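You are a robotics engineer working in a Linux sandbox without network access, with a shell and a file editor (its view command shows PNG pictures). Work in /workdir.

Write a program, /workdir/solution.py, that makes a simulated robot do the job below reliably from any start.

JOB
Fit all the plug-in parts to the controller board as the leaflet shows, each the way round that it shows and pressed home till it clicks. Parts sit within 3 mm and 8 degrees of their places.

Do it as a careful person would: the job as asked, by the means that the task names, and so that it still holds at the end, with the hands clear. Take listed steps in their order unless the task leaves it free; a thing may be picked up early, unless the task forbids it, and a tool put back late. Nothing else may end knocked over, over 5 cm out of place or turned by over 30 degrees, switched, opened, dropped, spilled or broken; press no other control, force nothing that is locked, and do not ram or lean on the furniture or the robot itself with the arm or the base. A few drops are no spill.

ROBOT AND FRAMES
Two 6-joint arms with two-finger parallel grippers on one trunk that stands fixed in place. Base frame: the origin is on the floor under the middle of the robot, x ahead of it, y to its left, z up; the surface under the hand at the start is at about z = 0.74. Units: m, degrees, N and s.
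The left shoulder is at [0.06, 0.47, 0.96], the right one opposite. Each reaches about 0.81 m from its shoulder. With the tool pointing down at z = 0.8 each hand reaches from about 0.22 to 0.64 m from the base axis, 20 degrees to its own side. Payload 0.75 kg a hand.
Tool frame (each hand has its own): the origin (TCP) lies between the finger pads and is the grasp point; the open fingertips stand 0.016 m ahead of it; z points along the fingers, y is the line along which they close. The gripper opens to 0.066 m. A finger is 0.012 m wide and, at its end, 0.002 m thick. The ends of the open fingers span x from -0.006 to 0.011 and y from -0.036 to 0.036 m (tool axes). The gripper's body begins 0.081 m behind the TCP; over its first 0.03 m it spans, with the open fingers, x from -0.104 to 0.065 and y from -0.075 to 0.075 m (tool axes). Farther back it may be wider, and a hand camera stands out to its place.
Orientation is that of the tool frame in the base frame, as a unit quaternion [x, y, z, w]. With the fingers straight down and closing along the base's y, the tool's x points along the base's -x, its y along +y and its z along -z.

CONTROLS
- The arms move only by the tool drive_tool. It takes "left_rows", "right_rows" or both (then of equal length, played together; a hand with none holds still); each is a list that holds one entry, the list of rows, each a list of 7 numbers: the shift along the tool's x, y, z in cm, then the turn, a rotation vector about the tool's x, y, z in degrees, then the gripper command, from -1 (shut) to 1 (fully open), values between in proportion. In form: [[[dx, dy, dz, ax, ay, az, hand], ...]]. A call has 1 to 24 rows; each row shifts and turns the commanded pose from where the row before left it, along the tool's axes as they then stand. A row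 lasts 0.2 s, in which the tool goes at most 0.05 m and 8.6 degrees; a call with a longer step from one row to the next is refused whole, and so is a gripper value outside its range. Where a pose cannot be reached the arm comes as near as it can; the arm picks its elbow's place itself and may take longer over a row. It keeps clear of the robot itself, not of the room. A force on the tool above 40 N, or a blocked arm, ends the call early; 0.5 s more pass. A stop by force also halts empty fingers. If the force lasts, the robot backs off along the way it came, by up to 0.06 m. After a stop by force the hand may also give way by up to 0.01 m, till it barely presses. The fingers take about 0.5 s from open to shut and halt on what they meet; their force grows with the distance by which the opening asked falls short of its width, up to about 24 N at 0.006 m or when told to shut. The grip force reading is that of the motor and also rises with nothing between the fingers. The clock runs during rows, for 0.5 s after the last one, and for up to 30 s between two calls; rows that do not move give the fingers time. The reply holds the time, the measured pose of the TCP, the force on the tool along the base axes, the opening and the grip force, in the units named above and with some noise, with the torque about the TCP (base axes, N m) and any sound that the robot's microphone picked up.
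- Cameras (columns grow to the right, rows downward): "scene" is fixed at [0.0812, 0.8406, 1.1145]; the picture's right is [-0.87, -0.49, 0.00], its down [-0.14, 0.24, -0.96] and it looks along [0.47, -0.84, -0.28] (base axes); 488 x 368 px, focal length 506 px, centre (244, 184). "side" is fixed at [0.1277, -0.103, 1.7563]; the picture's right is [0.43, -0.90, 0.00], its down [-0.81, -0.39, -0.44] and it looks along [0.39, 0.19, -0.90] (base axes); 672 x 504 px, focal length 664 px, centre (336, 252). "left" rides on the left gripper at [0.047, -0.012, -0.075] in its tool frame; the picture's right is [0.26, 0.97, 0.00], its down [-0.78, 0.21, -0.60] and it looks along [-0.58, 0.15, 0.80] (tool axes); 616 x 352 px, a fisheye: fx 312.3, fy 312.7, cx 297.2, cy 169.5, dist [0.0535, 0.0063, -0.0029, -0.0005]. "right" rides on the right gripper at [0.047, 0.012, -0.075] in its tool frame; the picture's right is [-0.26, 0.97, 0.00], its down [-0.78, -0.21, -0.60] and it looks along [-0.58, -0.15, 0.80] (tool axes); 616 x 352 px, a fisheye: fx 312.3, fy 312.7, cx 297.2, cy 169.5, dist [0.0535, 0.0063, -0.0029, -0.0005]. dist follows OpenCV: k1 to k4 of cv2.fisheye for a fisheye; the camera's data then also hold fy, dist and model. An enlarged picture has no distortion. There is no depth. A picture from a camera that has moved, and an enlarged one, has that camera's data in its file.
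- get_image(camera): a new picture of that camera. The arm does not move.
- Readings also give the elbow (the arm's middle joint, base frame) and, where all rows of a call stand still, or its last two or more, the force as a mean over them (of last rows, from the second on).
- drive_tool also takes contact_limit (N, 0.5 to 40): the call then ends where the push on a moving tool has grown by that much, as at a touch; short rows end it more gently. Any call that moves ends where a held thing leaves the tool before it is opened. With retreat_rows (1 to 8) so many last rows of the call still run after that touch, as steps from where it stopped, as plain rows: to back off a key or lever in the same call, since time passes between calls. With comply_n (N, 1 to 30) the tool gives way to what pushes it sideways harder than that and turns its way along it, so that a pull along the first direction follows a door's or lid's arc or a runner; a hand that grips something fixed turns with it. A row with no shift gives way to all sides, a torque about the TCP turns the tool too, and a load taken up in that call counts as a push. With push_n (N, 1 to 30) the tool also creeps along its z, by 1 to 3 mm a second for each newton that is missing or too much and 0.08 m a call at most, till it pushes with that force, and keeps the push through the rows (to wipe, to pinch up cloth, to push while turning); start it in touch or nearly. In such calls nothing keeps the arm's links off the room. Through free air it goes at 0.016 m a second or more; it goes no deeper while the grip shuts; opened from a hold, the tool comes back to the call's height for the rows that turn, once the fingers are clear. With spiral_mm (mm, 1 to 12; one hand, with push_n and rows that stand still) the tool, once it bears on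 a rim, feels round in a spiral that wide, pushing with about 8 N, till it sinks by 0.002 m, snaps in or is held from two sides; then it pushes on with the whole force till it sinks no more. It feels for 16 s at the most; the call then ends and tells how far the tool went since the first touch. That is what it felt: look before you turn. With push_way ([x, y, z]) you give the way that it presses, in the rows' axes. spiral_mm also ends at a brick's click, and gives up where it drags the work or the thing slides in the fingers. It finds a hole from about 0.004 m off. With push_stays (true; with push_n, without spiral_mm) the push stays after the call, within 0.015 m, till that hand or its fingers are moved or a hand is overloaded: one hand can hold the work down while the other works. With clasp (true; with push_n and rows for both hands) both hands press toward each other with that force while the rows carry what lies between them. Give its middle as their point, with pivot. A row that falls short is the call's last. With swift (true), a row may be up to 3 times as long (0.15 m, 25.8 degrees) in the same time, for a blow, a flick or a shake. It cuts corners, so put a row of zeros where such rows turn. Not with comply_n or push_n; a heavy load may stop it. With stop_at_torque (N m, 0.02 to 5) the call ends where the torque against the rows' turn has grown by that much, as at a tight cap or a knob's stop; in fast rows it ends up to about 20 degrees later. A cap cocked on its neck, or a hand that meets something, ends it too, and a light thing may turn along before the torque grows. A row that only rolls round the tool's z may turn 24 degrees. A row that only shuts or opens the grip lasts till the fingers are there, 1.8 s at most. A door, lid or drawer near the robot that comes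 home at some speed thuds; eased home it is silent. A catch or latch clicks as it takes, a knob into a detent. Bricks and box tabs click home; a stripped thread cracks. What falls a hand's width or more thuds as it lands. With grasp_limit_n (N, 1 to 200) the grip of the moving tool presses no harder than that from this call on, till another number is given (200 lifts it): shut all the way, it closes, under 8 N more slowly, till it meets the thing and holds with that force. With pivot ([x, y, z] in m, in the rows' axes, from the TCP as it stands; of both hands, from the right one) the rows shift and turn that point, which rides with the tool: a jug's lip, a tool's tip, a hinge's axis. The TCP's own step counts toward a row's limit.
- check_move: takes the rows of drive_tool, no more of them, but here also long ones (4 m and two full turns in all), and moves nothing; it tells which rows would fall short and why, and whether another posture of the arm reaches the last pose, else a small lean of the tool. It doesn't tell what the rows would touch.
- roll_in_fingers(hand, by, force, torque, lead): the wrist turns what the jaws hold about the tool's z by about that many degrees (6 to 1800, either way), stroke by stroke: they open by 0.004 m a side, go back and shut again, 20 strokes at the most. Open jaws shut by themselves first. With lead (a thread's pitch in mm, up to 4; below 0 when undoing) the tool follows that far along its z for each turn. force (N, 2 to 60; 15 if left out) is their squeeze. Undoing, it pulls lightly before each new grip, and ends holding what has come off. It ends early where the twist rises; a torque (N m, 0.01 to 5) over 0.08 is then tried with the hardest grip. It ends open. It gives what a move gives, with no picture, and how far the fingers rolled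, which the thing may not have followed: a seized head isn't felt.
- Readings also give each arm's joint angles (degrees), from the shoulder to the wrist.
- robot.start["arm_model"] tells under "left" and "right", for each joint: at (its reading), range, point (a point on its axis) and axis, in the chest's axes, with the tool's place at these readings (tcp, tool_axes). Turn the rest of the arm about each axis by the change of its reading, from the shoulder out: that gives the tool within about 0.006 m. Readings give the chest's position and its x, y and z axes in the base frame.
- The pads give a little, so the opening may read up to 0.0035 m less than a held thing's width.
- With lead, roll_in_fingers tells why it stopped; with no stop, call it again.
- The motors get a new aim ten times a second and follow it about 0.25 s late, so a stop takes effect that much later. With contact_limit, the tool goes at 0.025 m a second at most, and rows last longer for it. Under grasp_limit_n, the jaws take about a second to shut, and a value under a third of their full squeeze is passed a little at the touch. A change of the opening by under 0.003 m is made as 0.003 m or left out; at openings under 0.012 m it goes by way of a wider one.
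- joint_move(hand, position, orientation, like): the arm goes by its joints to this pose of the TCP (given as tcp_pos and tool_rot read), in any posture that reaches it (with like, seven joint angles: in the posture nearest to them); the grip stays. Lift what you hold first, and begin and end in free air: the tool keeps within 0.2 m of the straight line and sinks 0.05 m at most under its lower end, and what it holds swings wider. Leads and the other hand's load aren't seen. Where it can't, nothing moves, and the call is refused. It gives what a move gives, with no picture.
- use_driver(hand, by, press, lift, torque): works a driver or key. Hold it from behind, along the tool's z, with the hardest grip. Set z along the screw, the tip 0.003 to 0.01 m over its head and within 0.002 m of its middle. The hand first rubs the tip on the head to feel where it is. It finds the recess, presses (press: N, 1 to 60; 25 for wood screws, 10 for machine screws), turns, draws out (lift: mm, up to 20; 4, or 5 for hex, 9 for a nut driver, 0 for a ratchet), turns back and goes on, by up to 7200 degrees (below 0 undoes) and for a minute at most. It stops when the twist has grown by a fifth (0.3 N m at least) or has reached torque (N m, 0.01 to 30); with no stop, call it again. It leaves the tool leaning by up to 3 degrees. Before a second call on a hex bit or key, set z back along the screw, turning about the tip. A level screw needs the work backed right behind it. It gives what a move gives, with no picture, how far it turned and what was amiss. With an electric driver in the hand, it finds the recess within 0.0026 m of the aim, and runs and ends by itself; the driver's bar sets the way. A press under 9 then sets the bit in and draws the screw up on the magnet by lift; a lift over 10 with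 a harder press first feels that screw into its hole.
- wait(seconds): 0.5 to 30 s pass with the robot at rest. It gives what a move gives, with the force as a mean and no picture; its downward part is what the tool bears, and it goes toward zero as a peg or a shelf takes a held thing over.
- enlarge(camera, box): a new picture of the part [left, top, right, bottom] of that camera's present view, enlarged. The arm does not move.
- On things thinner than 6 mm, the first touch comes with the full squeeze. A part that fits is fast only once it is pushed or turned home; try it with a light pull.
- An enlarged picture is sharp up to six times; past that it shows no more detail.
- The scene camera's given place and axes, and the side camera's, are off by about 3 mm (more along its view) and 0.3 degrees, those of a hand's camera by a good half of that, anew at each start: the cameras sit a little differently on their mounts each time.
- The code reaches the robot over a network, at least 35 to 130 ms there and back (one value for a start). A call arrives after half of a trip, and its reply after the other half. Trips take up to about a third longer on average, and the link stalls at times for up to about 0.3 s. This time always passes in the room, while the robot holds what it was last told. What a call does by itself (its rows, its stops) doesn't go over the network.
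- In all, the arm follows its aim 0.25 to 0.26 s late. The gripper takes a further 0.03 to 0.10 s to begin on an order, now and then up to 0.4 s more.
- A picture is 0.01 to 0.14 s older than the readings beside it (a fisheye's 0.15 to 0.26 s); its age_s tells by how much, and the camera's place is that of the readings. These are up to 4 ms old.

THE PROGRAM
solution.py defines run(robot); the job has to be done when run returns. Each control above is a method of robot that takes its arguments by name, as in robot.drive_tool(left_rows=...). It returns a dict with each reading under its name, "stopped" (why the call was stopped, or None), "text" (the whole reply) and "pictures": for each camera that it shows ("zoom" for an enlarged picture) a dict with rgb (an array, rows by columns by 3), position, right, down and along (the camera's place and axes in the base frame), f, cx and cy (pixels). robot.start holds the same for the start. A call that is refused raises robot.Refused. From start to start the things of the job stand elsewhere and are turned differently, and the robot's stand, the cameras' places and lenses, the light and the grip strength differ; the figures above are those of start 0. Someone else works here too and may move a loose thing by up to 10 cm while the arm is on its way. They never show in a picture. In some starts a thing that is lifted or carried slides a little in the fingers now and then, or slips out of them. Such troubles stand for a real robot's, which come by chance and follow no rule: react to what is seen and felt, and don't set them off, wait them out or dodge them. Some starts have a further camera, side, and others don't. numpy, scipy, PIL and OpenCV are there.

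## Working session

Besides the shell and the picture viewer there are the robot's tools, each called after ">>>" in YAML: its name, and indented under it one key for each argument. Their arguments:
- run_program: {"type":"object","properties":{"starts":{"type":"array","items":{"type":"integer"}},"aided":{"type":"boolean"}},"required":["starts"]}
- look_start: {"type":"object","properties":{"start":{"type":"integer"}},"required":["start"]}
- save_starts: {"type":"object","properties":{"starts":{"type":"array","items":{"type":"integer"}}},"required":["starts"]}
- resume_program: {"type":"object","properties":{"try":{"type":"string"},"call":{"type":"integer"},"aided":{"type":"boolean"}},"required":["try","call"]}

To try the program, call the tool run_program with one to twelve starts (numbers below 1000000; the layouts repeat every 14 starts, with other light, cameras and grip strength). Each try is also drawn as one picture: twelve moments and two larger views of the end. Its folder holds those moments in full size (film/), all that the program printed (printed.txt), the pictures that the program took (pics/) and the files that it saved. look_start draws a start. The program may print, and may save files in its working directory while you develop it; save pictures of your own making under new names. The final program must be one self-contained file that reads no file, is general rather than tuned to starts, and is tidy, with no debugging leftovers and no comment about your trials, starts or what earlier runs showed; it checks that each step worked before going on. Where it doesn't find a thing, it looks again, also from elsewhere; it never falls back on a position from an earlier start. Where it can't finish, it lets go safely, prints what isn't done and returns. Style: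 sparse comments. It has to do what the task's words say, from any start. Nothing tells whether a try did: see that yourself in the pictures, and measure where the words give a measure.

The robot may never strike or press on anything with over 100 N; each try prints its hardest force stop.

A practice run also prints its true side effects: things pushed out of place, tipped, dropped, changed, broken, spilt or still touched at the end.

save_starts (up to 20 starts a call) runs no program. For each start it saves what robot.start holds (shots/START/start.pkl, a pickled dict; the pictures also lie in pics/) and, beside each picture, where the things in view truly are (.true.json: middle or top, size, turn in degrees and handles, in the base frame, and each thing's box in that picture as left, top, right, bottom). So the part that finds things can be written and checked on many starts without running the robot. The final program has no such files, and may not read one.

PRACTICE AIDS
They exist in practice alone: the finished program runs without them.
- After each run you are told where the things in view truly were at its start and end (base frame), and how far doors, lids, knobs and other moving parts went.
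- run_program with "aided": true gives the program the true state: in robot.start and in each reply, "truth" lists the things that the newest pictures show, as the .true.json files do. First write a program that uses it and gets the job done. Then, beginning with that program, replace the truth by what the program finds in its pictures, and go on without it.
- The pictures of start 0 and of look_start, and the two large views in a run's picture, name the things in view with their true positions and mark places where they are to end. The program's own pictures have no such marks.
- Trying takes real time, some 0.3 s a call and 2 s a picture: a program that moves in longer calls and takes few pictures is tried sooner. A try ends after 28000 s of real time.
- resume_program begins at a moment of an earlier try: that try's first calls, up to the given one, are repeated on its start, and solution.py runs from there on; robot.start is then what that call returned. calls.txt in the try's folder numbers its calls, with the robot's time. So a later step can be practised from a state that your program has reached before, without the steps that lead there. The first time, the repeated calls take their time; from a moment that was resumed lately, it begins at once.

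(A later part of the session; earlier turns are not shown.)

```bash
cd /workdir && cat src/work.py
```

```text
# ---------------------------------------------------------------- getting about and looking

class Missing(Setback):
    """A part is nowhere to be seen."""


def lookalikes(kind, places):
    """Other parts, not yet fitted, of much the same colour."""
    kinds = {p.kind for p in places if not p.filled} - {kind}
    return [k for k in sorted(kinds) if SHAPES[k].paint[0] == SHAPES[kind].paint[0] or {k, kind} <= set(GREY_PARTS) or
            family(k) == family(kind)]


def least_distance(a, b):
    return np.sqrt(np.maximum(dot(a, a)[..., None] + dot(b, b) - 2 * a @ b.T, 0).min((-1, -2)))


def laid_flat(T):
    return frame(rz(np.arctan2(T[1, 0], T[0, 0])), [*apply(T, BOARD.middle)[:2], MAT_TOP + 0.001])


class Workplace:
    def __init__(self, robot):
        self.arms = [Arm(robot, 'left'), Arm(robot, 'right')]
        self.places = leaflet_places()
        self.cal = self.chart = None
        self.heights = Heights(0.81)
        self.mistaken, self.hints, self.bumps = [], [], []
        self.came_last, self.board_lost = self.arms[0], False

    def other(self, arm):
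        return self.arms[arm is self.arms[0]]

    def free_arm(self, point):
        return min(self.arms, key=lambda arm: np.linalg.norm(point - arm.chain.shoulder) + len(arm.load))

    def seat(self, place):
        return self.cal.board @ place.seat

    def fixtures(self, but=None):
        """The board and the parts on it."""
        return [(BOARD, self.cal.board)] + [(SHAPES[p.kind], self.seat(p)) for p in self.places if p.filled and p is not but]

    def hands(self):
        return [(hand_shape(arm.width + 0.0005, arm.side), arm.pose) for arm in self.arms]

    def with_board(self, heights):
        for shape, T in self.fixtures():
            heights.add_shape(shape, T)
        for pts in self.bumps:
            heights.add_block(pts, pts[:, 2].min() + 0.001)
        return heights

    def room_at(self, arm, postures):
        """For each posture, how far the hand and the forearm stay from the things and from the other arm."""
        other = self.other(arm)
        (elbows, wrists, tools), (elbow, wrist, tool) = arm.chain.links(np.array(postures)), other.chain.links(other.q)
        pts = apply(tools, np.concatenate([hand_points(arm.widest, arm.side), arm.load]))
        near, forearms = apply(inv(tool), pts), np.linspace(elbows, wrists, 8, axis=1)
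        limb, hand = np.linspace(elbow, wrist, 8), apply(tool, hand_points(other.width, other.side))
        return np.min([self.heights.room(pts, 8), room_at_fingers(near, other.width) - 0.01, room_at_body(near, other.side) - 0.01,
                       least_distance(pts, limb) - 0.06, least_distance(forearms, hand) - 0.06, least_distance(forearms, limb) - 0.11], 0)

    def travel(self, arm, goal):
        """Through free air to a posture, by the first of several ways that has room."""
        if arm.adrift:
            arm.jump(arm.q)
        lift, self.came_last = np.eye(6)[1] * RAD, arm
        ways = [[], [arm.q - 6 * lift], [goal - 6 * lift]] + [[arm.q - k * lift, goal - k * lift] for k in (5, 10, 18)]
        ways.append([arm.q - 10 * lift, arm.home, goal - 10 * lift])
        ways.append([arm.home, np.r_[arm.home[:3], goal[3:]], goal - np.eye(6)[0] * (goal[0] - arm.home[0]) / 3])
        tried = []
        for via in ways:
            path = [q for a, b in pairwise([arm.q, *via, goal]) for q in arm.sweep(a, b)]
            room = self.room_at(arm, [q for a, b in pairwise([arm.q] + path) for q in (a, (a + b) / 2)] + [goal])
            steps = np.arange(len(room))
            needed = np.minimum(np.minimum(room[0] + 0.003 * steps, room[-1] + 0.003 * steps[::-1]) - 0.002, 0.025)
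            tried.append((np.min(room - needed), path))
            if tried[-1][0] >= 0:
                break
        note('TIGHT', arm.name, max(t[0] for t in tried) * 1e3, 'least', self.room_at(arm, max(tried, key=lambda t: t[0])[1]).min() * 1e3) if max(t[0] for t in tried) < -0.012 else None
        arm.follow(max(tried, key=lambda t: t[0])[1], 2)
        off, turned = gap(arm.pose, arm.chain.fk(goal))
        if off > 0.009 or turned > 2.5 * RAD:
            note('RESYNC', arm.name, off * 1e3, turned / RAD, f1(goal / RAD))
            arm.jump(goal)

    def park(self, arm):
        if np.abs(arm.q - arm.home).max() > 8 * RAD:
            self.travel(arm, arm.home)

    def go_alone(self, arm, T):
        self.park(self.other(arm))
        self.travel(arm, arm.chain.ik(T))

    def take_viewpoint(self, arm, point, distance, ray_cost):
        """Bring the camera to about that distance from the point, on a line of sight that costs little."""
        way = point - arm.chain.shoulder
        angles = range(-80, 81, 20), range(-20, 61, 10), range(-160, 161, 40), (20, 29, 38)
        aside, tilt, roll, off, far = combinations(*(np.array(a) * RAD for a in angles), distance * np.array([1, 1.2, 1.5, 2]))
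        axes, rays = pointing(np.arctan2(way[1], way[0]) + aside, tilt, roll), np.stack([-np.sin(off), 0 * off, np.cos(off)], 1)
        q, cost = arm.chain.solve(frame(axes, point) @ frame(None, -arm.eye * [1, 0, 1] - far[:, None] * rays))
        cost += 4 * np.log(far / distance) + (off / RAD - 29) ** 2 / 500 + 0.15 * np.abs(q - arm.q).max(1) + (tilt / RAD / 90) ** 2
        cost += ray_cost(dot(axes, rays[:, None]))
        arm.set_jaws(0.066)
        order = np.argsort(cost)[:min(np.isfinite(cost).sum(), 1500)]
        for k in range(0, len(order), 60):
            roomy = order[k:k + 60][self.room_at(arm, q[order[k:k + 60]]) > 0.015]
            if len(roomy):
                note('view', arm.name, 'far', far[roomy[0]], 'cost', cost[roomy[0]], 'ray', f1(axes[roomy[0]] @ rays[roomy[0]])) if distance == 0.15 else None
                return self.travel(arm, q[roomy[0]])
        raise Setback('no view of that spot')

    def look_at(self, point, distance, radius, slope=25, turn=0):
        """A picture of the point from about that distance, slope and side."""
        arm = self.free_arm(point)
        way = point - arm.chain.shoulder
        wanted = pointing(np.arctan2(way[1], way[0]) + turn * RAD, slope * RAD)[:, 2]
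        self.park(self.other(arm))
        self.take_viewpoint(arm, point, distance, lambda rays: (np.arccos(np.clip(rays @ wanted, -1, 1)) / (20 * RAD)) ** 2)
        return self.look_past_fingers(arm, point, radius)

    @staticmethod
    def look_past_fingers(arm, point, radius):
        view = arm.look(point, radius)
        view.seen, view.sky = finger_mask(view, arm.pose, arm.width), 1
        return view

    def look_aslant(self, point, turn):
        return [self.look_at(point, 0.16, 0.05, 35, turn + side) for side in (-50, 50)]

    def find_board(self):
        for x, y in ((0.52, 0), (0.5, 0.2), (0.5, -0.2), (0.38, 0), (0.62, 0)):
            point = np.array([x, y, MAT_TOP])
            view = self.look_at(point, 0.36, 0.2)
            T, quality, _, _ = max((fit_pose([view], BOARD, T, loose(0.015, 5), (3, 2, 2, 1, 1, 0), count=500)
                                    for T in board_guesses(view, point)), key=lambda fit: fit[1])
            trace('board', view, [(BOARD, T)], quality)
            if quality > 0.3:
                return laid_flat(T)
        raise Setback('the board was not found')

    def check_board(self, shift=0 * X):
        """Look whether the board has been moved, and follow it if so."""
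        for guess in (lambda: shifted(self.cal.board, shift), self.find_board):
            T = guess()
            view = self.look_at(apply(T, BOARD.middle), 0.22, 0.12)
            parts = [(shape, T @ inv(self.cal.board) @ U) for shape, U in self.fixtures()[1:]]
            T, quality, _, _ = fit_pose([view], BOARD, T, LEVEL, (3, 3, 2, 2, 1, 1, 0), parts, 600)
            trace('check', view, [(BOARD, T)], quality, rel(self.cal.board, T))
            if quality > 0.4:
                break
        off, turned = gap(laid_flat(T), self.cal.board)
        if off > 0.001 or turned > 0.5 * RAD:
            self.cal.move_board(laid_flat(T))
            self.chart.board = self.cal.board
            self.take_stock()
        self.board_lost = False

    def register(self, view, others=()):
        """Tie the picture to the board that it shows, which also improves the arm's calibration. False if it shows too little."""
        fresh = sum(s[0] is view.arm for s in self.cal.sightings) < 4
        T, quality, length, covariance = fit_pose([view], BOARD, self.cal.board, 3 * self.cal.spread(view),
                                                  (4, 4, 3, 3, 2, 2, 1, 1, 0) if fresh else (3, 2, 1, 1, 0), others, 600)
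        note('sight', view.arm.name, quality, int(length), rel(self.cal.board, T))
        off, turned = gap(T, self.cal.board)
        if quality < 0.33 or self.chart and (off > 0.0025 or turned > RAD):
            return False
        self.cal.add(view, T, covariance)
        view.pose = self.cal.board @ inv(T) @ view.pose
        return True

    def tie(self, views, others):
        """Register these pictures, of which some must show the board where it was."""
        if not sum(self.register(view, others) for view in views):
            self.board_lost = True
            raise Setback('the board is not seen where it was')

    def calibrate(self, arm):
        middle = apply(self.cal.board, BOARD.middle)
        way = (middle - arm.chain.shoulder) * [1, 1, 0]
        good = 0
        for aside, tilt, roll, back in ((0, 10, 0, 11), (35, 35, -60, 9), (0, 15, -70, 9), (0, 25, -140, 9), (0, 40, 0, 10), (-35, 35, 60, 9),
                                        (0, 15, 70, 9), (0, 25, 140, 9), (-50, 20, 0, 12), (50, 20, 0, 12), (0, 25, 30, 14), (0, 25, -30, 14)):
            tools = frame(pointing(np.arctan2(way[1], way[0]) + aside * RAD, tilt * RAD, roll * RAD),
                          middle - np.outer(np.arange(8) * 0.015, unit(way))) @ frame(None, [0.03, 0, -back / 100])
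            self.go_alone(arm, tools[np.argmin(arm.chain.solve(tools)[1] + 0.3 * np.arange(8))])
            view = self.look_past_fingers(arm, apply(arm.pose @ arm.mount, [0, -0.015, 0.2]), 0.1)
            arm.balance *= view.cast ** 0.5
            good += self.register(view)
            if good == 8:
                return
        raise Setback('the %s camera does not see the board well' % arm.name)

    def scan(self, point, anew=True, slope=10, turn=0):
        view = self.look_at(point, 0.27, 0.15, slope, turn)
        trace('survey', view, point=point, board=self.cal.board)
        self.chart.add(view, point, 0.2, anew)

    def survey(self, turn=0):
        """Chart all of the table that the arms can reach."""
        self.chart.merit[:], self.mistaken = 0, []
        for k, y in enumerate(np.linspace(0.42, -0.38, 6)):
            for x in (0.32, 0.49, 0.66)[::1 if k % 2 else -1]:
                self.scan(np.array([x, y, MAT_TOP]), False, 25 if turn else 10, turn)

    def take_stock(self):
        self.chart.sort_out()
        self.heights = self.with_board(self.chart.heights())

    def get_bearings(self):
        for arm in self.arms:
            arm.jump(arm.home)
        self.cal = Calibration(self.arms, self.find_board())
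        for arm in self.arms[::-1]:
            self.calibrate(arm)
        self.chart = Chart(self.cal.board)
        self.survey()
        self.chart.lay_out()
        self.take_stock()

    def farthest(self, shifts):
        """How far the farthest sockets would lie from the nearer shoulder, with the board shifted."""
        seats = np.array([self.seat(place)[:3, 3] for place in self.places]) + shifts[:, None]
        far = np.min([np.linalg.norm((seats - arm.chain.shoulder)[..., :2], axis=2) for arm in self.arms], 0)
        return 0.01 * np.log(np.exp(far / 0.01).sum(1))

    def in_the_way(self, shifts):
        """Points on the board's rim as it makes each shift, and which of them come up against a thing."""
        corners = BOARD.size * [(1, 1, 0), (1, -1, 0), (-1, -1, 0), (-1, 1, 0), (1, 1, 0)] / 2
        rim = apply(self.cal.board, np.concatenate([np.linspace(a, b, 50) for a, b in pairwise(corners)]))
        pts, heights = rim + shifts[:, None, None] * np.linspace(0, 1, 5)[:, None, None], self.chart.heights()
        near = np.sum([heights.at(pts, margin) > MAT_TOP + 0.004 for margin in (3, 6, 9, 12)], 0)
        return pts, near > near[:, :1] + 1

    def handle_for(self, shift):
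        """The arm, tool pose and jaws' width to draw the board by: a socket near the line of the pull, pinched along it."""
        way, handles, options = unit(shift) @ self.cal.board[:3, :3], [], []
        for lo, hi in zip(BOARD.lo, BOARD.hi):
            if np.isclose(lo[2], PCB / 1000) and 0.03 < hi[2] < 0.033:
                middle = np.r_[(lo + hi)[:2] / 2, hi[2] - 0.006]
                handles += [(60 * abs(cross(middle, way)[2]) - 6 * middle @ way - 5 * abs(way[k]), k, middle, (hi - lo)[[k, 1 - k]]) for k in (0, 1)]
        for extra, k, middle, (width, length) in sorted(handles, key=lambda h: h[0])[:6]:
            pinch = Pinch(frame(rz(k * np.pi / 2)), 1000 * width, spots_on(1000 * length), (0, 6), extra)
            tools = self.cal.board @ shifted(pinch.tools, middle)
            for arm in self.arms:
                cost = pose_costs(arm, tools, opened(width), self.heights) + arm.chain.solve(shifted(tools, shift))[1] + pinch.weakness(pinch.tools)
                options.append((cost.min(), arm, tools[cost.argmin()], width))
        cost, arm, tool, width = min(options, key=lambda o: o[0])
        note('pull', arm.name, cost, f1(shift * 1e3), 'w', width * 1e3, 'tilt', np.arccos(-tool[2, 2]) / RAD, 'at', f1(apply(inv(self.cal.board) @ tool, TIP) * 1e3))
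        if cost == np.inf:
            raise Setback('no way to take hold of the board')
        return arm, tool, width

    def pull_board(self, shift):
        arm, tool, width = self.handle_for(shift)
        arm.set_jaws(opened(width))
        self.go_alone(arm, shifted(tool, 0.04 * Z))
        arm.line(shifted(tool, 0.014 * Z), 0.008)
        arm.line(shifted(tool, 0.0007 * Z), 0.004)
        if arm.settle(tool, 0.001) > 0.003:
            raise Setback('the fingers did not get to the board')
        goal, lead = shifted(arm.pose, shift), np.zeros(3)
        try:
            arm.work_jaws(0)
            if abs(arm.width - width) > 0.003:
                raise Setback('the fingers did not close on the board')
            for _ in range(5):
                arm.line(shifted(goal, lead), 0.003)
                left = (apply(goal, TIP) - apply(arm.pose, TIP)) * (X + Y)
                note('  pulled', arm.width * 1e3, 'left', f1(left * 1e3), 'F', f1(arm.value('ft_force')))
                if np.linalg.norm(left) < 0.004:
                    break
                lead = np.clip(lead + 0.8 * left, -0.025, 0.025)
        finally:
            arm.ease()
            arm.work_jaws(opened(width))
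        arm.line(shifted(arm.pose, 0.04 * Z), 0.008)
        self.check_board(shift - left)

    def search_board(self, kind, turn=0):
        """Note where on the board such a part may have come to lie."""
        found = []
        for x in (-0.055, 0.055):
            view = self.look_at(apply(self.cal.board, [x, 0, 0.025]), 0.22, 0.11, 10, turn)
            self.register(view, self.fixtures()[1:])
            found += strays(view, kind, self.fixtures())
            trace('strays', view, [], kind, *['%.2f %s' % (s, f1(apply(inv(self.cal.board), p) * 1e3)) for s, p in found], fixtures=[(NAME.get(id(s)), T) for s, T in self.fixtures()])
        for _, point in sorted(found, key=lambda f: -f[0])[:4]:
            if all(np.linalg.norm(point - hint) > 0.015 for hint in self.hints):
                self.hints.append(point)

    def identify(self, views, kind, point, others):
        """A sighting, if the pictures show a part of that kind near the point rather than anything else."""
        floor = self.chart.ground_at(point) if point[2] < MAT_TOP + 0.02 else self.heights.at(point, 8)
        seen = locate(views, kind, point, floor, others)
        rivals = lookalikes(kind, self.places) if seen.evidence > 0 and seen.score < 0.85 else []
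        rival = max((locate(views, k, point, floor, others).evidence for k in rivals), default=0)
        trace('part', views, [(SHAPES[kind], seen.pose)], kind, seen.edges, seen.score, int(seen.evidence), int(rival), point=point, floor=floor)
        if rival > seen.evidence:
            self.mistaken.append((kind, point))
        elif seen.score > 0.5 and seen.evidence > (50 if seen.score > 0.85 else 70 if self.doubts(kind, point) else 100):
            return seen
        return None

    def inspect(self, kind, point, turn, hinted):
        """Look closely at what lies at the point, from three sides."""
        top = self.look_at(point, 0.14, 0.06, 10, turn)
        self.chart.add(top, point, 0.09, True)
        self.take_stock()
        near = [p for _, p in self.chart.spots(kind) if np.linalg.norm(p - point) < (0.012 if hinted else 0.03)]
        if near:
            point = top.ground(top.project(np.r_[near[0][:2], MAT_TOP]), near[0][2])
        elif not hinted:
            trace('gone', top, [], kind)
            return None
        return self.identify(self.look_aslant(point, turn) + [top], kind, point, self.fixtures() + [(self.chart.slab, self.chart.mat)])

    def doubts(self, kind, point):
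        return sum(k == kind and np.linalg.norm(point - p) < 0.018 for k, p in self.mistaken)

    def find(self, kind):
        """A sighting of a loose part of that kind; where it is not, look around, and then everywhere anew."""
        for turn in (0, 70, -70, None):
            for _ in range(10):
                spots = [(signs * 0.5 ** n, p) for signs, p in self.chart.spots(kind) if (n := self.doubts(kind, p)) < 2]
                hinted = bool(self.hints)
                if not hinted and not spots:
                    break
                point = self.hints.pop(0) if hinted else max(spots, key=lambda s: s[0])[1]
                note('spot', kind, f1(point * 1e3), hinted, *['%.2f' % s for s, _ in spots[:6]])
                seen = self.inspect(kind, point, (turn or 0) + 30 * self.doubts(kind, point), hinted)
                if seen:
                    self.hints = []
                    return seen
                self.mistaken.append((kind, point))
                self.scan(point)
                self.take_stock()
            if turn is not None:
                self.survey(turn + 35)
                self.take_stock()
                self.search_board(kind, turn)
        raise Missing('it was not found')
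```

```bash
cd /workdir && sed -n 1,270p src/job.py
```

```text
# ---------------------------------------------------------------- the job

class Job(Workplace):
    PATIENCE = 14

    def __init__(self, robot):
        super().__init__(robot)
        self.place = self.route = None
        self.holder = self.held = self.span = None
        self.strikes, self.luck = 0, np.random.default_rng(0)

    @property
    def shape(self):
        return SHAPES[self.place.kind]

    @property
    def part(self):
        return self.holder.pose @ self.held

    def tool_for(self, pose, rise=0.0):
        return shifted(pose @ inv(self.held), rise * Z)

    def hold(self, arm, pose):
        self.holder, self.held = arm, inv(arm.pose) @ pose
        arm.load = apply(self.held, self.shape.hull)

    def let_go(self, arm, opening):
        arm.work_jaws(opening)
        arm.load = arm.load[:0]
        if arm is self.holder:
            self.holder = None

    def close_on(self, arm, pose, width):
        arm.work_jaws(0)
        arm.play([arm.aim])
        note('grip', width * 1e3, arm.width * 1e3)
        held = inv(arm.pose) @ pose
        if not -0.0045 - 0.005 * endwise(held) < arm.width - width < 0.003 or arm.width < 0.001:
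            arm.work_jaws(opened(width))
            raise Setback('the fingers did not close on it')
        self.hold(arm, arm.pose @ squared_up(self.place.kind, held, arm.width))
        self.span, self.strikes = width, 0

    def see_held(self, views, others=()):
        """Measure how the part lies in the fingers; False if the pictures don't tell."""
        seen = locate_held(views, self.place.kind, self.holder, self.held, self.hands() + list(others))
        pose = self.place.nearest(seen.pose, self.part)
        trace('held', views, [(self.shape, pose)], seen.edges, seen.score, int(seen.evidence), rel(self.part, pose), 'w', self.holder.width * 1e3, prior=self.part, part=self.place.kind, hands=[(a.pose, a.width, a.side) for a in self.arms], board=self.cal.board, holder=self.arms.index(self.holder), filled=[k for k, p in enumerate(self.places) if p.filled])
        if seen.score > 0.4:
            self.hold(self.holder, pose)
        return seen.score > 0.4

    def glance(self):
        return self.see_held([self.holder.look(apply(self.part, self.shape.middle), 0.034)])

    def whims(self):
        """After failures, other grasps get their chance."""
        groups = self.route.grasps.group
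        return self.luck.random(groups.max() + 1)[groups] * min(self.place.failures, 4) * 0.6

    def choose_pick(self, seen, shadow):
        """The arm, the part's turn, the grasp and the jaws' width for the cheapest way from where the part lies to its place."""
        route, g, turns, whims, options = self.route, self.route.grasps, self.place.turns, self.whims(), []
        for daring, thorough, enough in ((0, False, 3), (1, False, 3.5), (0, True, 5), (1, True, np.inf), (2, True, np.inf)):
            heights = self.with_board(self.chart.heights(daring, shadow))
            if 'fuse' in seen.kind and seen.pose[2, 2] > 0.9 and seen.middle[2] < MAT_TOP + 0.02:
                heights.add_shape(SHAPES['stand'], shifted(seen.pose, -0.002 * Z))
            for arm in self.arms:
                costs = route.costs(arm, seen.pose @ turns, g.tools, opened(g.width), heights)
                cost, i = route.first_grasp(arm, costs.min(0) + whims, thorough)
                options.append((cost + 1.5 * daring, arm, turns[costs[:, i].argmin()], g.tools[i], g.width[i]))
            best = min(options, key=lambda o: o[0])
            note('pick', *['%s %.1f' % (o[1].name, o[0]) for o in options[-2:]])
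            if best[0] < enough + 0.5 * self.place.failures:
                return best[1:]
        self.bumps.clear()
        raise Setback('no way to take it')

    def pick(self, seen):
        shadow = self.chart.shadow(seen)
        arm, turn, grasp, width = self.choose_pick(seen, shadow)
        seen.pose = seen.pose @ turn
        tool = seen.pose @ grasp
        up = unit(Z - tool[2, 1] * tool[:3, 1])
        note('grasp', arm.name, width * 1e3, 'tilt', np.arccos(-tool[2, 2]) / RAD, 'in part', np.arccos(-grasp[2, 2]) / RAD, 'up', f1(seen.pose[2, :3]), 'q', f1(arm.chain.ik(tool) / RAD))
        self.hints = [seen.middle]
        arm.set_jaws(opened(width, 0.022))
        self.go_alone(arm, shifted(tool, 0.04 * Z - 0.01 * tool[:3, 2]))
        arm.line(shifted(tool, 0.024 * up), 0.01, 2)
        view = arm.look(seen.middle, 0.04)
        again = Sighting([view], seen.kind, seen.pose, across(seen.middle - view.eye, 0.002, 0.15), self.hands() + seen.others).refined()
        trace('hover', view, [(self.shape, again.pose)], again.edges, again.score, rel(seen.pose, again.pose))
        if again.score < 0.55 * seen.score and self.place.failures % 3 < 2:
            raise Setback('it is no longer there')
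        pose = self.place.nearest(again.pose, seen.pose) if again.score > 0.55 * seen.score else seen.pose
        tool = pose @ grasp
        arm.set_jaws(opened(width))
        arm.line(shifted(tool, 0.014 * up), 0.005, 2)
        arm.line(shifted(tool, 0.0007 * up), 0.004, 2)
        miss = arm.settle(tool, 0.001)
        note('settled', miss * 1e3, rel(tool, arm.pose))
        if miss > 0.003:
            if apply(arm.pose, TIP)[2] > apply(tool, TIP)[2] + 0.0025:
                self.bumps += [apply(arm.pose, pts[pts[:, 2] > TIP[2] - 0.003]) for pts in np.split(finger_points(arm.width), 2)]
            raise Setback('the fingers did not get to it')
        self.close_on(arm, pose, width)
        arm.line(shifted(arm.pose, 0.045 * Z), 0.008, 2)
        if arm.pose[2, 3] < tool[2, 3] + 0.015 or not self.glance():
            arm.line(tool, 0.008, 2)
            self.let_go(arm, opened(width))
            raise Setback('it did not come up as it should')
        self.chart.merit[shadow], self.hints, self.bumps = 0, [], []
        self.take_stock()

    def hand_over(self, pose, grasp, width):
        giver, taker = self.holder, self.other(self.holder)
        self.go_alone(giver, pose)
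        giver.settle(pose, 0.003, 1)
        expected = self.part
        taker.set_jaws(opened(width))
        self.travel(taker, taker.chain.ik(expected @ grasp @ frame(None, -0.06 * Z)))
        taker.line(expected @ grasp @ frame(None, -0.028 * Z), 0.01, 2)
        views = [arm.look(apply(expected, self.shape.middle), 0.04) for arm in (giver, taker)]
        if not self.see_held(views):
            raise Setback('it cannot be made out in the fingers')
        part, (off, turned) = self.part, gap(expected, self.part)
        if off > 0.006 or turned > 12 * RAD:
            taker.line(taker.pose @ frame(None, -0.04 * Z))
            return
        middle = apply(part, self.shape.middle)
        again = Sighting(views[1:], self.place.kind, part, across(middle - views[1].eye, 0.001, 0.15), self.hands(), (1, 1, 0), 400)
        note('offer', again.score, rel(part, again.pose))
        part = again.pose if again.score > 0.5 else part
        taker.line(part @ grasp @ frame(None, -0.01 * Z), 0.005, 1)
        taker.line(part @ grasp, 0.004, 2)
        miss = taker.settle(part @ grasp, 0.001)
        note('settled', miss * 1e3, rel(part @ grasp, taker.pose))
        if miss > 0.003:
            raise Setback('the other hand did not get to it')
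        giver_opening = opened(self.span, 0.006)
        self.close_on(taker, part, width)
        self.let_go(giver, giver_opening)
        giver.line(giver.pose @ frame(None, -0.06 * Z), 0.008)
        self.park(giver)
        taker.play([taker.aim])
        self.glance()

    def bring(self):
        """Take the held part on toward its place: into it, into the other hand, or to a stop on the table."""
        route, place = self.route, self.place
        for passes in range(5):
            state = self.holder, self.held, self.span
            direct, turn = route.seat_for(*state)
            direct -= place.regrips
            note('direct', self.holder.name, direct)
            if direct > 3.5:
                (stop, pose), (over, plan) = route.stop_for(*state), route.handover(*state, self.whims())
                note('stop', stop, 'across', over)
                if over < min(direct, stop) and passes < 3:
                    self.hand_over(*plan)
                    continue
                if stop < direct or direct == np.inf:
                    place.regrips += 1
                    return self.put_down(pose if stop < np.inf else None)
            if self.insert(self.seat(place) @ turn):
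                return
        raise Setback('it does not lie well in the fingers')

    def post_watcher(self):
        """Bring the free hand's camera to where it sees the held part across the holder's line of sight."""
        point = apply(self.part, self.shape.middle)
        own, others = unit(point - apply(self.holder.pose, self.holder.eye)), self.fixtures()
        others = [(hand_shape(self.span, self.holder.side), self.holder.pose)] + others[:1] + \
            [(shape, T) for shape, T in others[1:] if np.linalg.norm(T[:3, 3] - point) < 0.07]
        pts = apply(self.part, self.shape.middle + np.stack(combinations(*np.outer(self.shape.size, [-0.5, 0, 0.5])), 1))

        def ray_cost(rays):
            bins, index = np.unique(np.round(rays * 6), axis=0, return_inverse=True)
            hidden = np.array([1 - in_sight(point - 0.18 * unit(ray), pts, others).mean() for ray in bins])
            return 6 * hidden[index.ravel()] + 5 * (rays @ own) ** 2 + ((np.arcsin(-rays[:, 2]) / RAD - 40) / 25) ** 2

        self.take_viewpoint(self.other(self.holder), point, 0.15, ray_cost)

    def gauge(self):
        """Measure the held part against the board, with both cameras."""
        point = apply(self.part, self.shape.middle * [1, 1, 0]) - 0.004 * Z
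        views = [arm.look(point, 0.047) for arm in (self.holder, self.other(self.holder))]
        self.tie(views, self.hands() + self.fixtures()[1:] + [(self.shape, self.part)])
        if not self.see_held(views, self.fixtures()):
            raise Setback('it cannot be made out in the fingers')

    def lie(self, pose):
        """How a part lies to its seat: its foot's distance from the seat's upright, its height, tilt and turn (degrees)."""
        T = inv(self.seat(self.place))
        T = self.place.nearest(T @ pose, np.eye(4))
        turn = rotvec(T) / RAD
        return np.hypot(*T[:2, 3]), T[2, 3], np.hypot(*turn[:2]), abs(turn[2])

    def has_entered(self, pose):
        off, height, tilt, turn = self.lie(pose)
        highest = height + np.sin(tilt * RAD) * 0.4 * self.shape.size[:2].max()
        return off < 0.0014 + 7e-5 * tilt and highest < max(self.place.depth - 0.0008, 0.003) and tilt < 6 + 1500 * self.place.depth and turn < 5

    def land(self, seat, aside):
        """Set the part on the socket's rim and drag it outward under a light push; gives the push, if it sank or stands true."""
        arm, depth, bias, short = self.holder, self.place.depth, np.zeros(6), 0.0005
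        outward = arm.bearing(seat[:3, 3])[0]
        for _ in range(4):
            above = shifted(self.tool_for(seat, depth + 0.0017), aside - short * outward)
            arm.come_down(above, (above @ self.held)[:3, 3], bias)
            press = Press(arm, self.part[:3, 3], seat[:3, 3], outward * (outward @ bias[:3] - short))
            for k in range(5):
                press.step(7, aside, 0.5 * (k > 0))
                ahead = np.linalg.norm((press.off(aside) + np.outer(np.arange(30) / 1e4, outward)) @ seat[:3, :2] / self.place.play, axis=1)
                if arm.clicked or press.miss[2] < depth - 0.0022 or press.miss[2] < depth + 0.0016 and ahead[0] < 1:
                    return press
                if k == 0:
                    short = np.clip(short + 0.4 * (press.off(aside) @ outward + 0.0003), -0.001, 0.002)
                if press.stopped or ahead.min() > 1.25:
                    break
            arm.ease()
        return None

    def drive_in(self, seat, aside, firm):
        """Bring the part's foot into the socket and push it as far home as the grasp bears."""
        press = self.land(seat, aside)
        if press is None:
            return
        for force in (11, 15, 19, 23, 27, 30)[:2 if self.route.grasps.shakiness(inv(self.held)) >= 1 else None]:
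            caught = force > firm and press.miss[2] > max(self.place.depth - 0.0021, 0.0028)
            if self.holder.clicked or press.stopped or press.miss[2] < -0.0006 - 0.001 * (force < 23) or caught:
                break
            press.step(force, aside * (force < 15))
        self.holder.ease()

    def insert(self, seat):
        """Put the held part into its socket and let go. False if it turns out to lie otherwise in the fingers than planned."""
        arm, place = self.holder, self.place
        self.go_alone(arm, self.tool_for(seat, place.depth + 0.04))
        note('insert', arm.name, 'tilt', np.arccos(-arm.pose[2, 2]) / RAD, 'q', f1(arm.chain.ik(seat @ inv(self.held)) / RAD))
        arm.line(self.tool_for(seat, place.depth + 0.013), 0.01, 2)
        self.post_watcher()
        arm.listen()
        for attempt in range(4):
            before = self.held
            self.gauge()
            off, turned = gap(before, self.held)
            if turned > 40 * RAD or not self.route.fits(arm, seat, self.held, self.span):
                arm.line(shifted(arm.pose, 0.03 * Z))
                return False
            if off < 0.004 and turned < 8 * RAD:
                tries = min(attempt + place.failures, 2)
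                self.drive_in(seat, self.luck.normal(0, 0.0002 * tries, 3) * (X + Y), 15 + 2 * tries)
                if not arm.clicked:
                    self.gauge()
                note('after', arm.clicked, rel(seat, self.part))
                if arm.clicked or self.has_entered(self.part):
                    return self.release()
                low = arm.pose[2, 3]
                arm.line(shifted(arm.pose, 0.009 * Z), 0.004)
                if arm.pose[2, 3] < low + 0.0025:
                    arm.ease()
                    return self.release()
            arm.line(self.tool_for(seat, place.depth + 0.01), 0.005)
        raise Setback('it does not go in')

    def release(self):
        arm, place = self.holder, self.place
```

```bash
cd /workdir && sed -n 271,520p src/job.py
```

```text
        self.let_go(arm, opened(self.span, 0.005))
        place.filled, place.pokes = True, 0
        arm.line(shifted(arm.pose, 0.035 * Z), 0.008, 2)
        place.done = place.clicked = arm.clicked
        self.take_stock()
        self.park(self.other(arm))
        return True

    def sits(self, place, view):
        """Whether the picture shows the part at its seat."""
        seat = shifted(self.seat(place), 0.0004 * Z)
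        seen = Sighting([view], place.kind, seat, across(seat[:3, 3] - view.eye, 0.001, 0.3), self.hands() + self.fixtures(place), (2, 1, 0), 300)
        trace('sits', view, [(SHAPES[place.kind], seen.pose)], seen.edges, seen.score, rel(seat, seen.pose))
        return seen.edges > 0.35 and gap(seat, seen.pose)[0] < 0.0015

    def examine(self):
        """A sighting of the part that was left at the place, from three sides, if it is there."""
        place, seat = self.place, self.seat(self.place)
        point, others = apply(seat, self.shape.middle), self.fixtures(place)
        views = self.look_aslant(point, 30 * place.pokes) + [self.look_at(point, 0.14, 0.05, 10)]
        self.tie(views, self.fixtures()[1:])
        seen = best_of([Sighting(views, place.kind, shifted(seat, h * Z), loose(0.002, 6), others) for h in (0, 0.003, 0.006)], 2)
        trace('examine', views, [(self.shape, seen.pose)], seen.edges, seen.score, rel(seat, seen.pose))
        return seen if seen.score > 0.55 else self.identify(views, place.kind, point + 0.003 * Z, others)

    def poke(self, seen):
        """Press the part home with the shut fingertips."""
        place, seat = self.place, self.seat(self.place)
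        top, home = apply(place.nearest(seen.pose, seat), place.top), apply(seat, place.top)
        arm, tool = pressing_pose(self.arms, home, seat[:3, np.argmin(self.shape.size[:2])], self.heights)
        note('poke', arm.name, 'tilt', np.arccos(-tool[2, 2]) / RAD, 'q', f1(arm.chain.ik(tool) / RAD))
        start, bias = shifted(tool, top - home + 0.003 * Z), np.zeros(6)
        arm.set_jaws(0)
        self.go_alone(arm, shifted(start, 0.03 * Z))
        arm.line(shifted(start, 0.006 * Z), 0.008, 0)
        arm.come_down(start, top + 0.003 * Z, bias, 2)
        arm.listen()
        press = Press(arm, apply(arm.pose @ inv(tool), home), home, bias[:3] * (X + Y))
        press.step(7, (top - home) * (X + Y), 0)
        for force in (11, 15, 19, 23, 27, 30, 33, 36, 50)[:7 + place.pokes]:
            if arm.clicked or press.stopped or np.linalg.norm(press.off()) > 0.006:
                break
            press.step(force)
        arm.ease()
        arm.line(shifted(arm.pose, 0.035 * Z), 0.01)
        place.done = place.clicked = arm.clicked
        place.pokes += 1

    def finish(self):
        """See to a part that was left at its place: press it home, or take it up again."""
        place, seen = self.place, self.examine()
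        if seen:
            off, height, tilt, turn = self.lie(seen.pose)
            near = max(off, abs(height)) / 0.001, max(tilt, turn) / 3
            if place.clicked and max(near) < 1.5 or place.pokes > 2 and max(near) < 1.2:
                place.done = True
                return
            if self.has_entered(seen.pose) and place.pokes < 3:
                self.poke(seen)
                return
        place.filled = place.clicked = False
        place.failures += 1
        place.trouble = 'it did not stay straight in its socket'
        self.take_stock()
        self.route = Route(self.arms, place, self.cal.board, self.heights)
        if seen:
            self.pick(seen)
        else:
            self.search_board(place.kind)

    def free_spot(self):
        """A pose for the held part on a free spot of the mat, whichever way up."""
        arm, hull = self.holder, apply(self.held, self.shape.hull)
        x, y, aside, tilt, roll = combinations(np.arange(-0.09, 0.06, 0.03), np.arange(0.05, 0.33, 0.03) * arm.side,
                                               np.arange(-90, 91, 45) * RAD, np.arange(0, 50, 15) * RAD, np.arange(0, 360, 45) * RAD)
        axes, spots = pointing(aside - 0.5 * arm.side, tilt, roll), apply(self.chart.mat, np.stack([x, y, 0 * x], 1))
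        lowest = (axes[:, 2] @ np.concatenate([hull, finger_points(0.04) + 0.002 * Z]).T).min(1)
        tools = frame(axes, spots - np.outer(lowest, Z))
        cost = pose_costs(arm, tools, opened(self.span), self.heights) - 2 * (axes @ self.held[:3, 2])[:, 2]
        return tools[np.argmin(cost + 100 * (self.heights.at(spots, 30) - MAT_TOP))] @ self.held

    def put_down(self, pose=None):
        arm, pose = self.holder, self.free_spot() if pose is None else pose
        self.go_alone(arm, self.tool_for(pose, 0.035))
        before = self.held
        if self.glance() and gap(before, self.held)[1] > 10 * RAD:
            pose = self.free_spot()
            self.go_alone(arm, self.tool_for(pose, 0.035))
        arm.line(self.tool_for(pose, 0.006), 0.008, 2)
        arm.line(self.tool_for(pose, -0.0015), 0.002, 2)
        note('down', rel(pose, self.part))
        arm.ease()
        if self.part[2, 3] > pose[2, 3] + 0.006:
            self.bumps.append(apply(self.part, self.shape.hull))
            self.take_stock()
            raise Setback('it could not be put down')
        self.hints = [apply(self.part, self.shape.middle)]
        self.let_go(arm, opened(self.span))
        arm.line(shifted(arm.pose, 0.04 * Z), 0.008)

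    def set_aside(self):
        self.put_down()
        self.scan(self.hints.pop())
        self.take_stock()

    def recover(self):
        """After a setback: take the push off, get clear, and look for the part if it has left the fingers."""
        fell = None
        self.strikes += 1
        self.board_lost |= any(np.all(np.abs(apply(inv(self.cal.board), arm.pose[:3, 3])) < [0.14, 0.1, 0.08]) for arm in self.arms)
        for arm in sorted(self.arms, key=lambda arm: arm is self.holder):
            arm.ease()
            if arm is self.holder and arm.width < 0.4 * self.span:
                fell = np.r_[self.part[:2, 3], MAT_TOP]
                self.place.filled = self.lie(self.part)[0] < 0.01
                self.let_go(arm, opened(self.span))
            if np.abs(arm.q - arm.home).max() > 8 * RAD:
                way = -arm.pose[:3, 2] if self.holder is self.other(arm) else Z
                arm.play(arm.straight(arm.pose, shifted(arm.pose, 0.05 * way), 0.008))
        self.park(self.came_last)
        if self.board_lost:
            self.check_board()
        if fell is not None and not self.place.filled:
            note('FELL', f1(fell * 1e3))
            self.scan(fell)
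            self.take_stock()
            if np.linalg.norm(fell - self.cal.board[:3, 3]) < 0.22:
                self.search_board(self.place.kind)

    def advance(self):
        if self.place.filled:
            return self.finish()
        self.route = Route(self.arms, self.place, self.cal.board, self.heights)
        if self.holder is None:
            seen = self.find(self.place.kind)
            if self.has_entered(seen.pose):
                self.place.filled = True
                return None
            self.pick(seen)
        if self.strikes > 1:
            return self.put_down()
        return self.bring()

    def fill(self, place):
        self.place, self.hints, shaken = place, [], False
        place.failures = place.regrips = 0
        while not place.done and place.failures + place.regrips < self.PATIENCE:
            try:
                if shaken:
                    self.recover()
                shaken = False
                self.advance()
            except Setback as trouble:
                note('SETBACK', trouble)
                place.trouble, shaken = str(trouble), True
                place.failures += self.PATIENCE if isinstance(trouble, Missing) else 1
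        if not place.done:
            self.leave_off()

    def leave_off(self):
        """Get clear of the work with empty hands."""
        for _ in range(5):
            with suppress(Setback):
                self.recover()
                if self.holder:
                    self.set_aside()
                return
        if self.holder:
            self.let_go(self.holder, opened(self.span))

    def clear_away(self, pts, shift):
        """Set the part that lies at these points aside, out of the board's way."""
        near = [(signs, place, spot) for place in self.places for signs, spot in self.chart.spots(place.kind)
                if least_distance(spot[None], pts) < 0.028 and not self.doubts(place.kind, spot)]
        if not near:
            raise Setback('something lies in the way')
        _, self.place, spot = max(near, key=lambda n: n[0])
        self.route = Route(self.arms, self.place, self.cal.board, self.heights)
        seen = self.inspect(self.place.kind, spot, 0, True)
        if seen:
            self.pick(seen)
            self.bumps.append(apply(shifted(self.cal.board, shift), (BOARD.hull + 0.02 * np.sign(BOARD.hull)) * (X + Y) + 0.01 * Z))
            self.take_stock()
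            self.set_aside()
        else:
            self.mistaken.append((self.place.kind, spot))

    def draw_board_near(self):
        """Far sockets are hard to reach, so shift the board a little toward the arms, as there is room."""
        steps = np.stack(combinations(*[np.arange(-12, 13) * 0.003] * 2, 0.0), 1)
        goals = self.cal.board[:3, 3] + steps[np.linalg.norm(steps, axis=1) < 0.038]
        for attempt in range(6):
            shifts = goals - self.cal.board[:3, 3]
            cost = np.maximum(self.farthest(shifts), 0.685) + 0.15 * np.linalg.norm(shifts, axis=1)
            pts, blocked = self.in_the_way(shifts)
            best, free = cost.argmin(), np.where(blocked.any((1, 2)), np.inf, cost).argmin()
            note('shift', f1(shifts[best] * 1e3), cost[best] * 1e3, 'free', f1(shifts[free] * 1e3), cost[free] * 1e3, 'now', self.farthest(0 * shifts[:1])[0] * 1e3)
            try:
                if attempt < 4 and cost[free] > max(cost[best] + 0.008, 0.712):
                    self.clear_away(pts[best][blocked[best]], shifts[best])
                elif np.linalg.norm(shifts[free]) > 0.012:
                    self.pull_board(shifts[free])
                else:
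                    return
            except Setback as trouble:
                note('SETBACK', trouble)
                self.leave_off()
            finally:
                self.bumps.clear()
                self.take_stock()

    def review(self):
        """If a part was heard to come out, look the board over; what isn't seen at its seat no longer counts as done."""
        unseen = [place for place in self.places if place.done and any('pop' in arm.sounds for arm in self.arms)]
        for turn in (-40, 40):
            for x in (-0.065, 0, 0.065):
                point = apply(self.cal.board, [x, 0.005, 0.03])
                if any(abs(place.seat[0, 3] - x) < 0.035 for place in unseen):
                    view = self.look_at(point, 0.18, 0.08, 20, turn)
                    if self.register(view, self.fixtures()[1:]):
                        unseen = [place for place in unseen if abs(place.seat[0, 3] - x) > 0.05 or not self.sits(place, view)]
        for place in unseen:
            note('UNSEEN', self.places.index(place), place.kind)
            place.done = False

    def fill_all(self):
        for place in self.places:
            if not place.done and (place.under is None or place.under.done):
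                note('=====', place.kind, 'cpu', time.process_time(), 'MB', MB())
                self.fill(place)

    def work(self):
        self.get_bearings()
        self.draw_board_near()
        self.fill_all()
        self.review()
        self.fill_all()
        for arm in self.arms:
            self.park(arm)


def run(robot):
    job = Job(robot)
    try:
        job.work()
    except Setback as trouble:
        print('Stopped:', trouble)
    for place in job.places:
        if not place.done:
            print('Not done: %s (%s)' % (place.kind, place.trouble))
```

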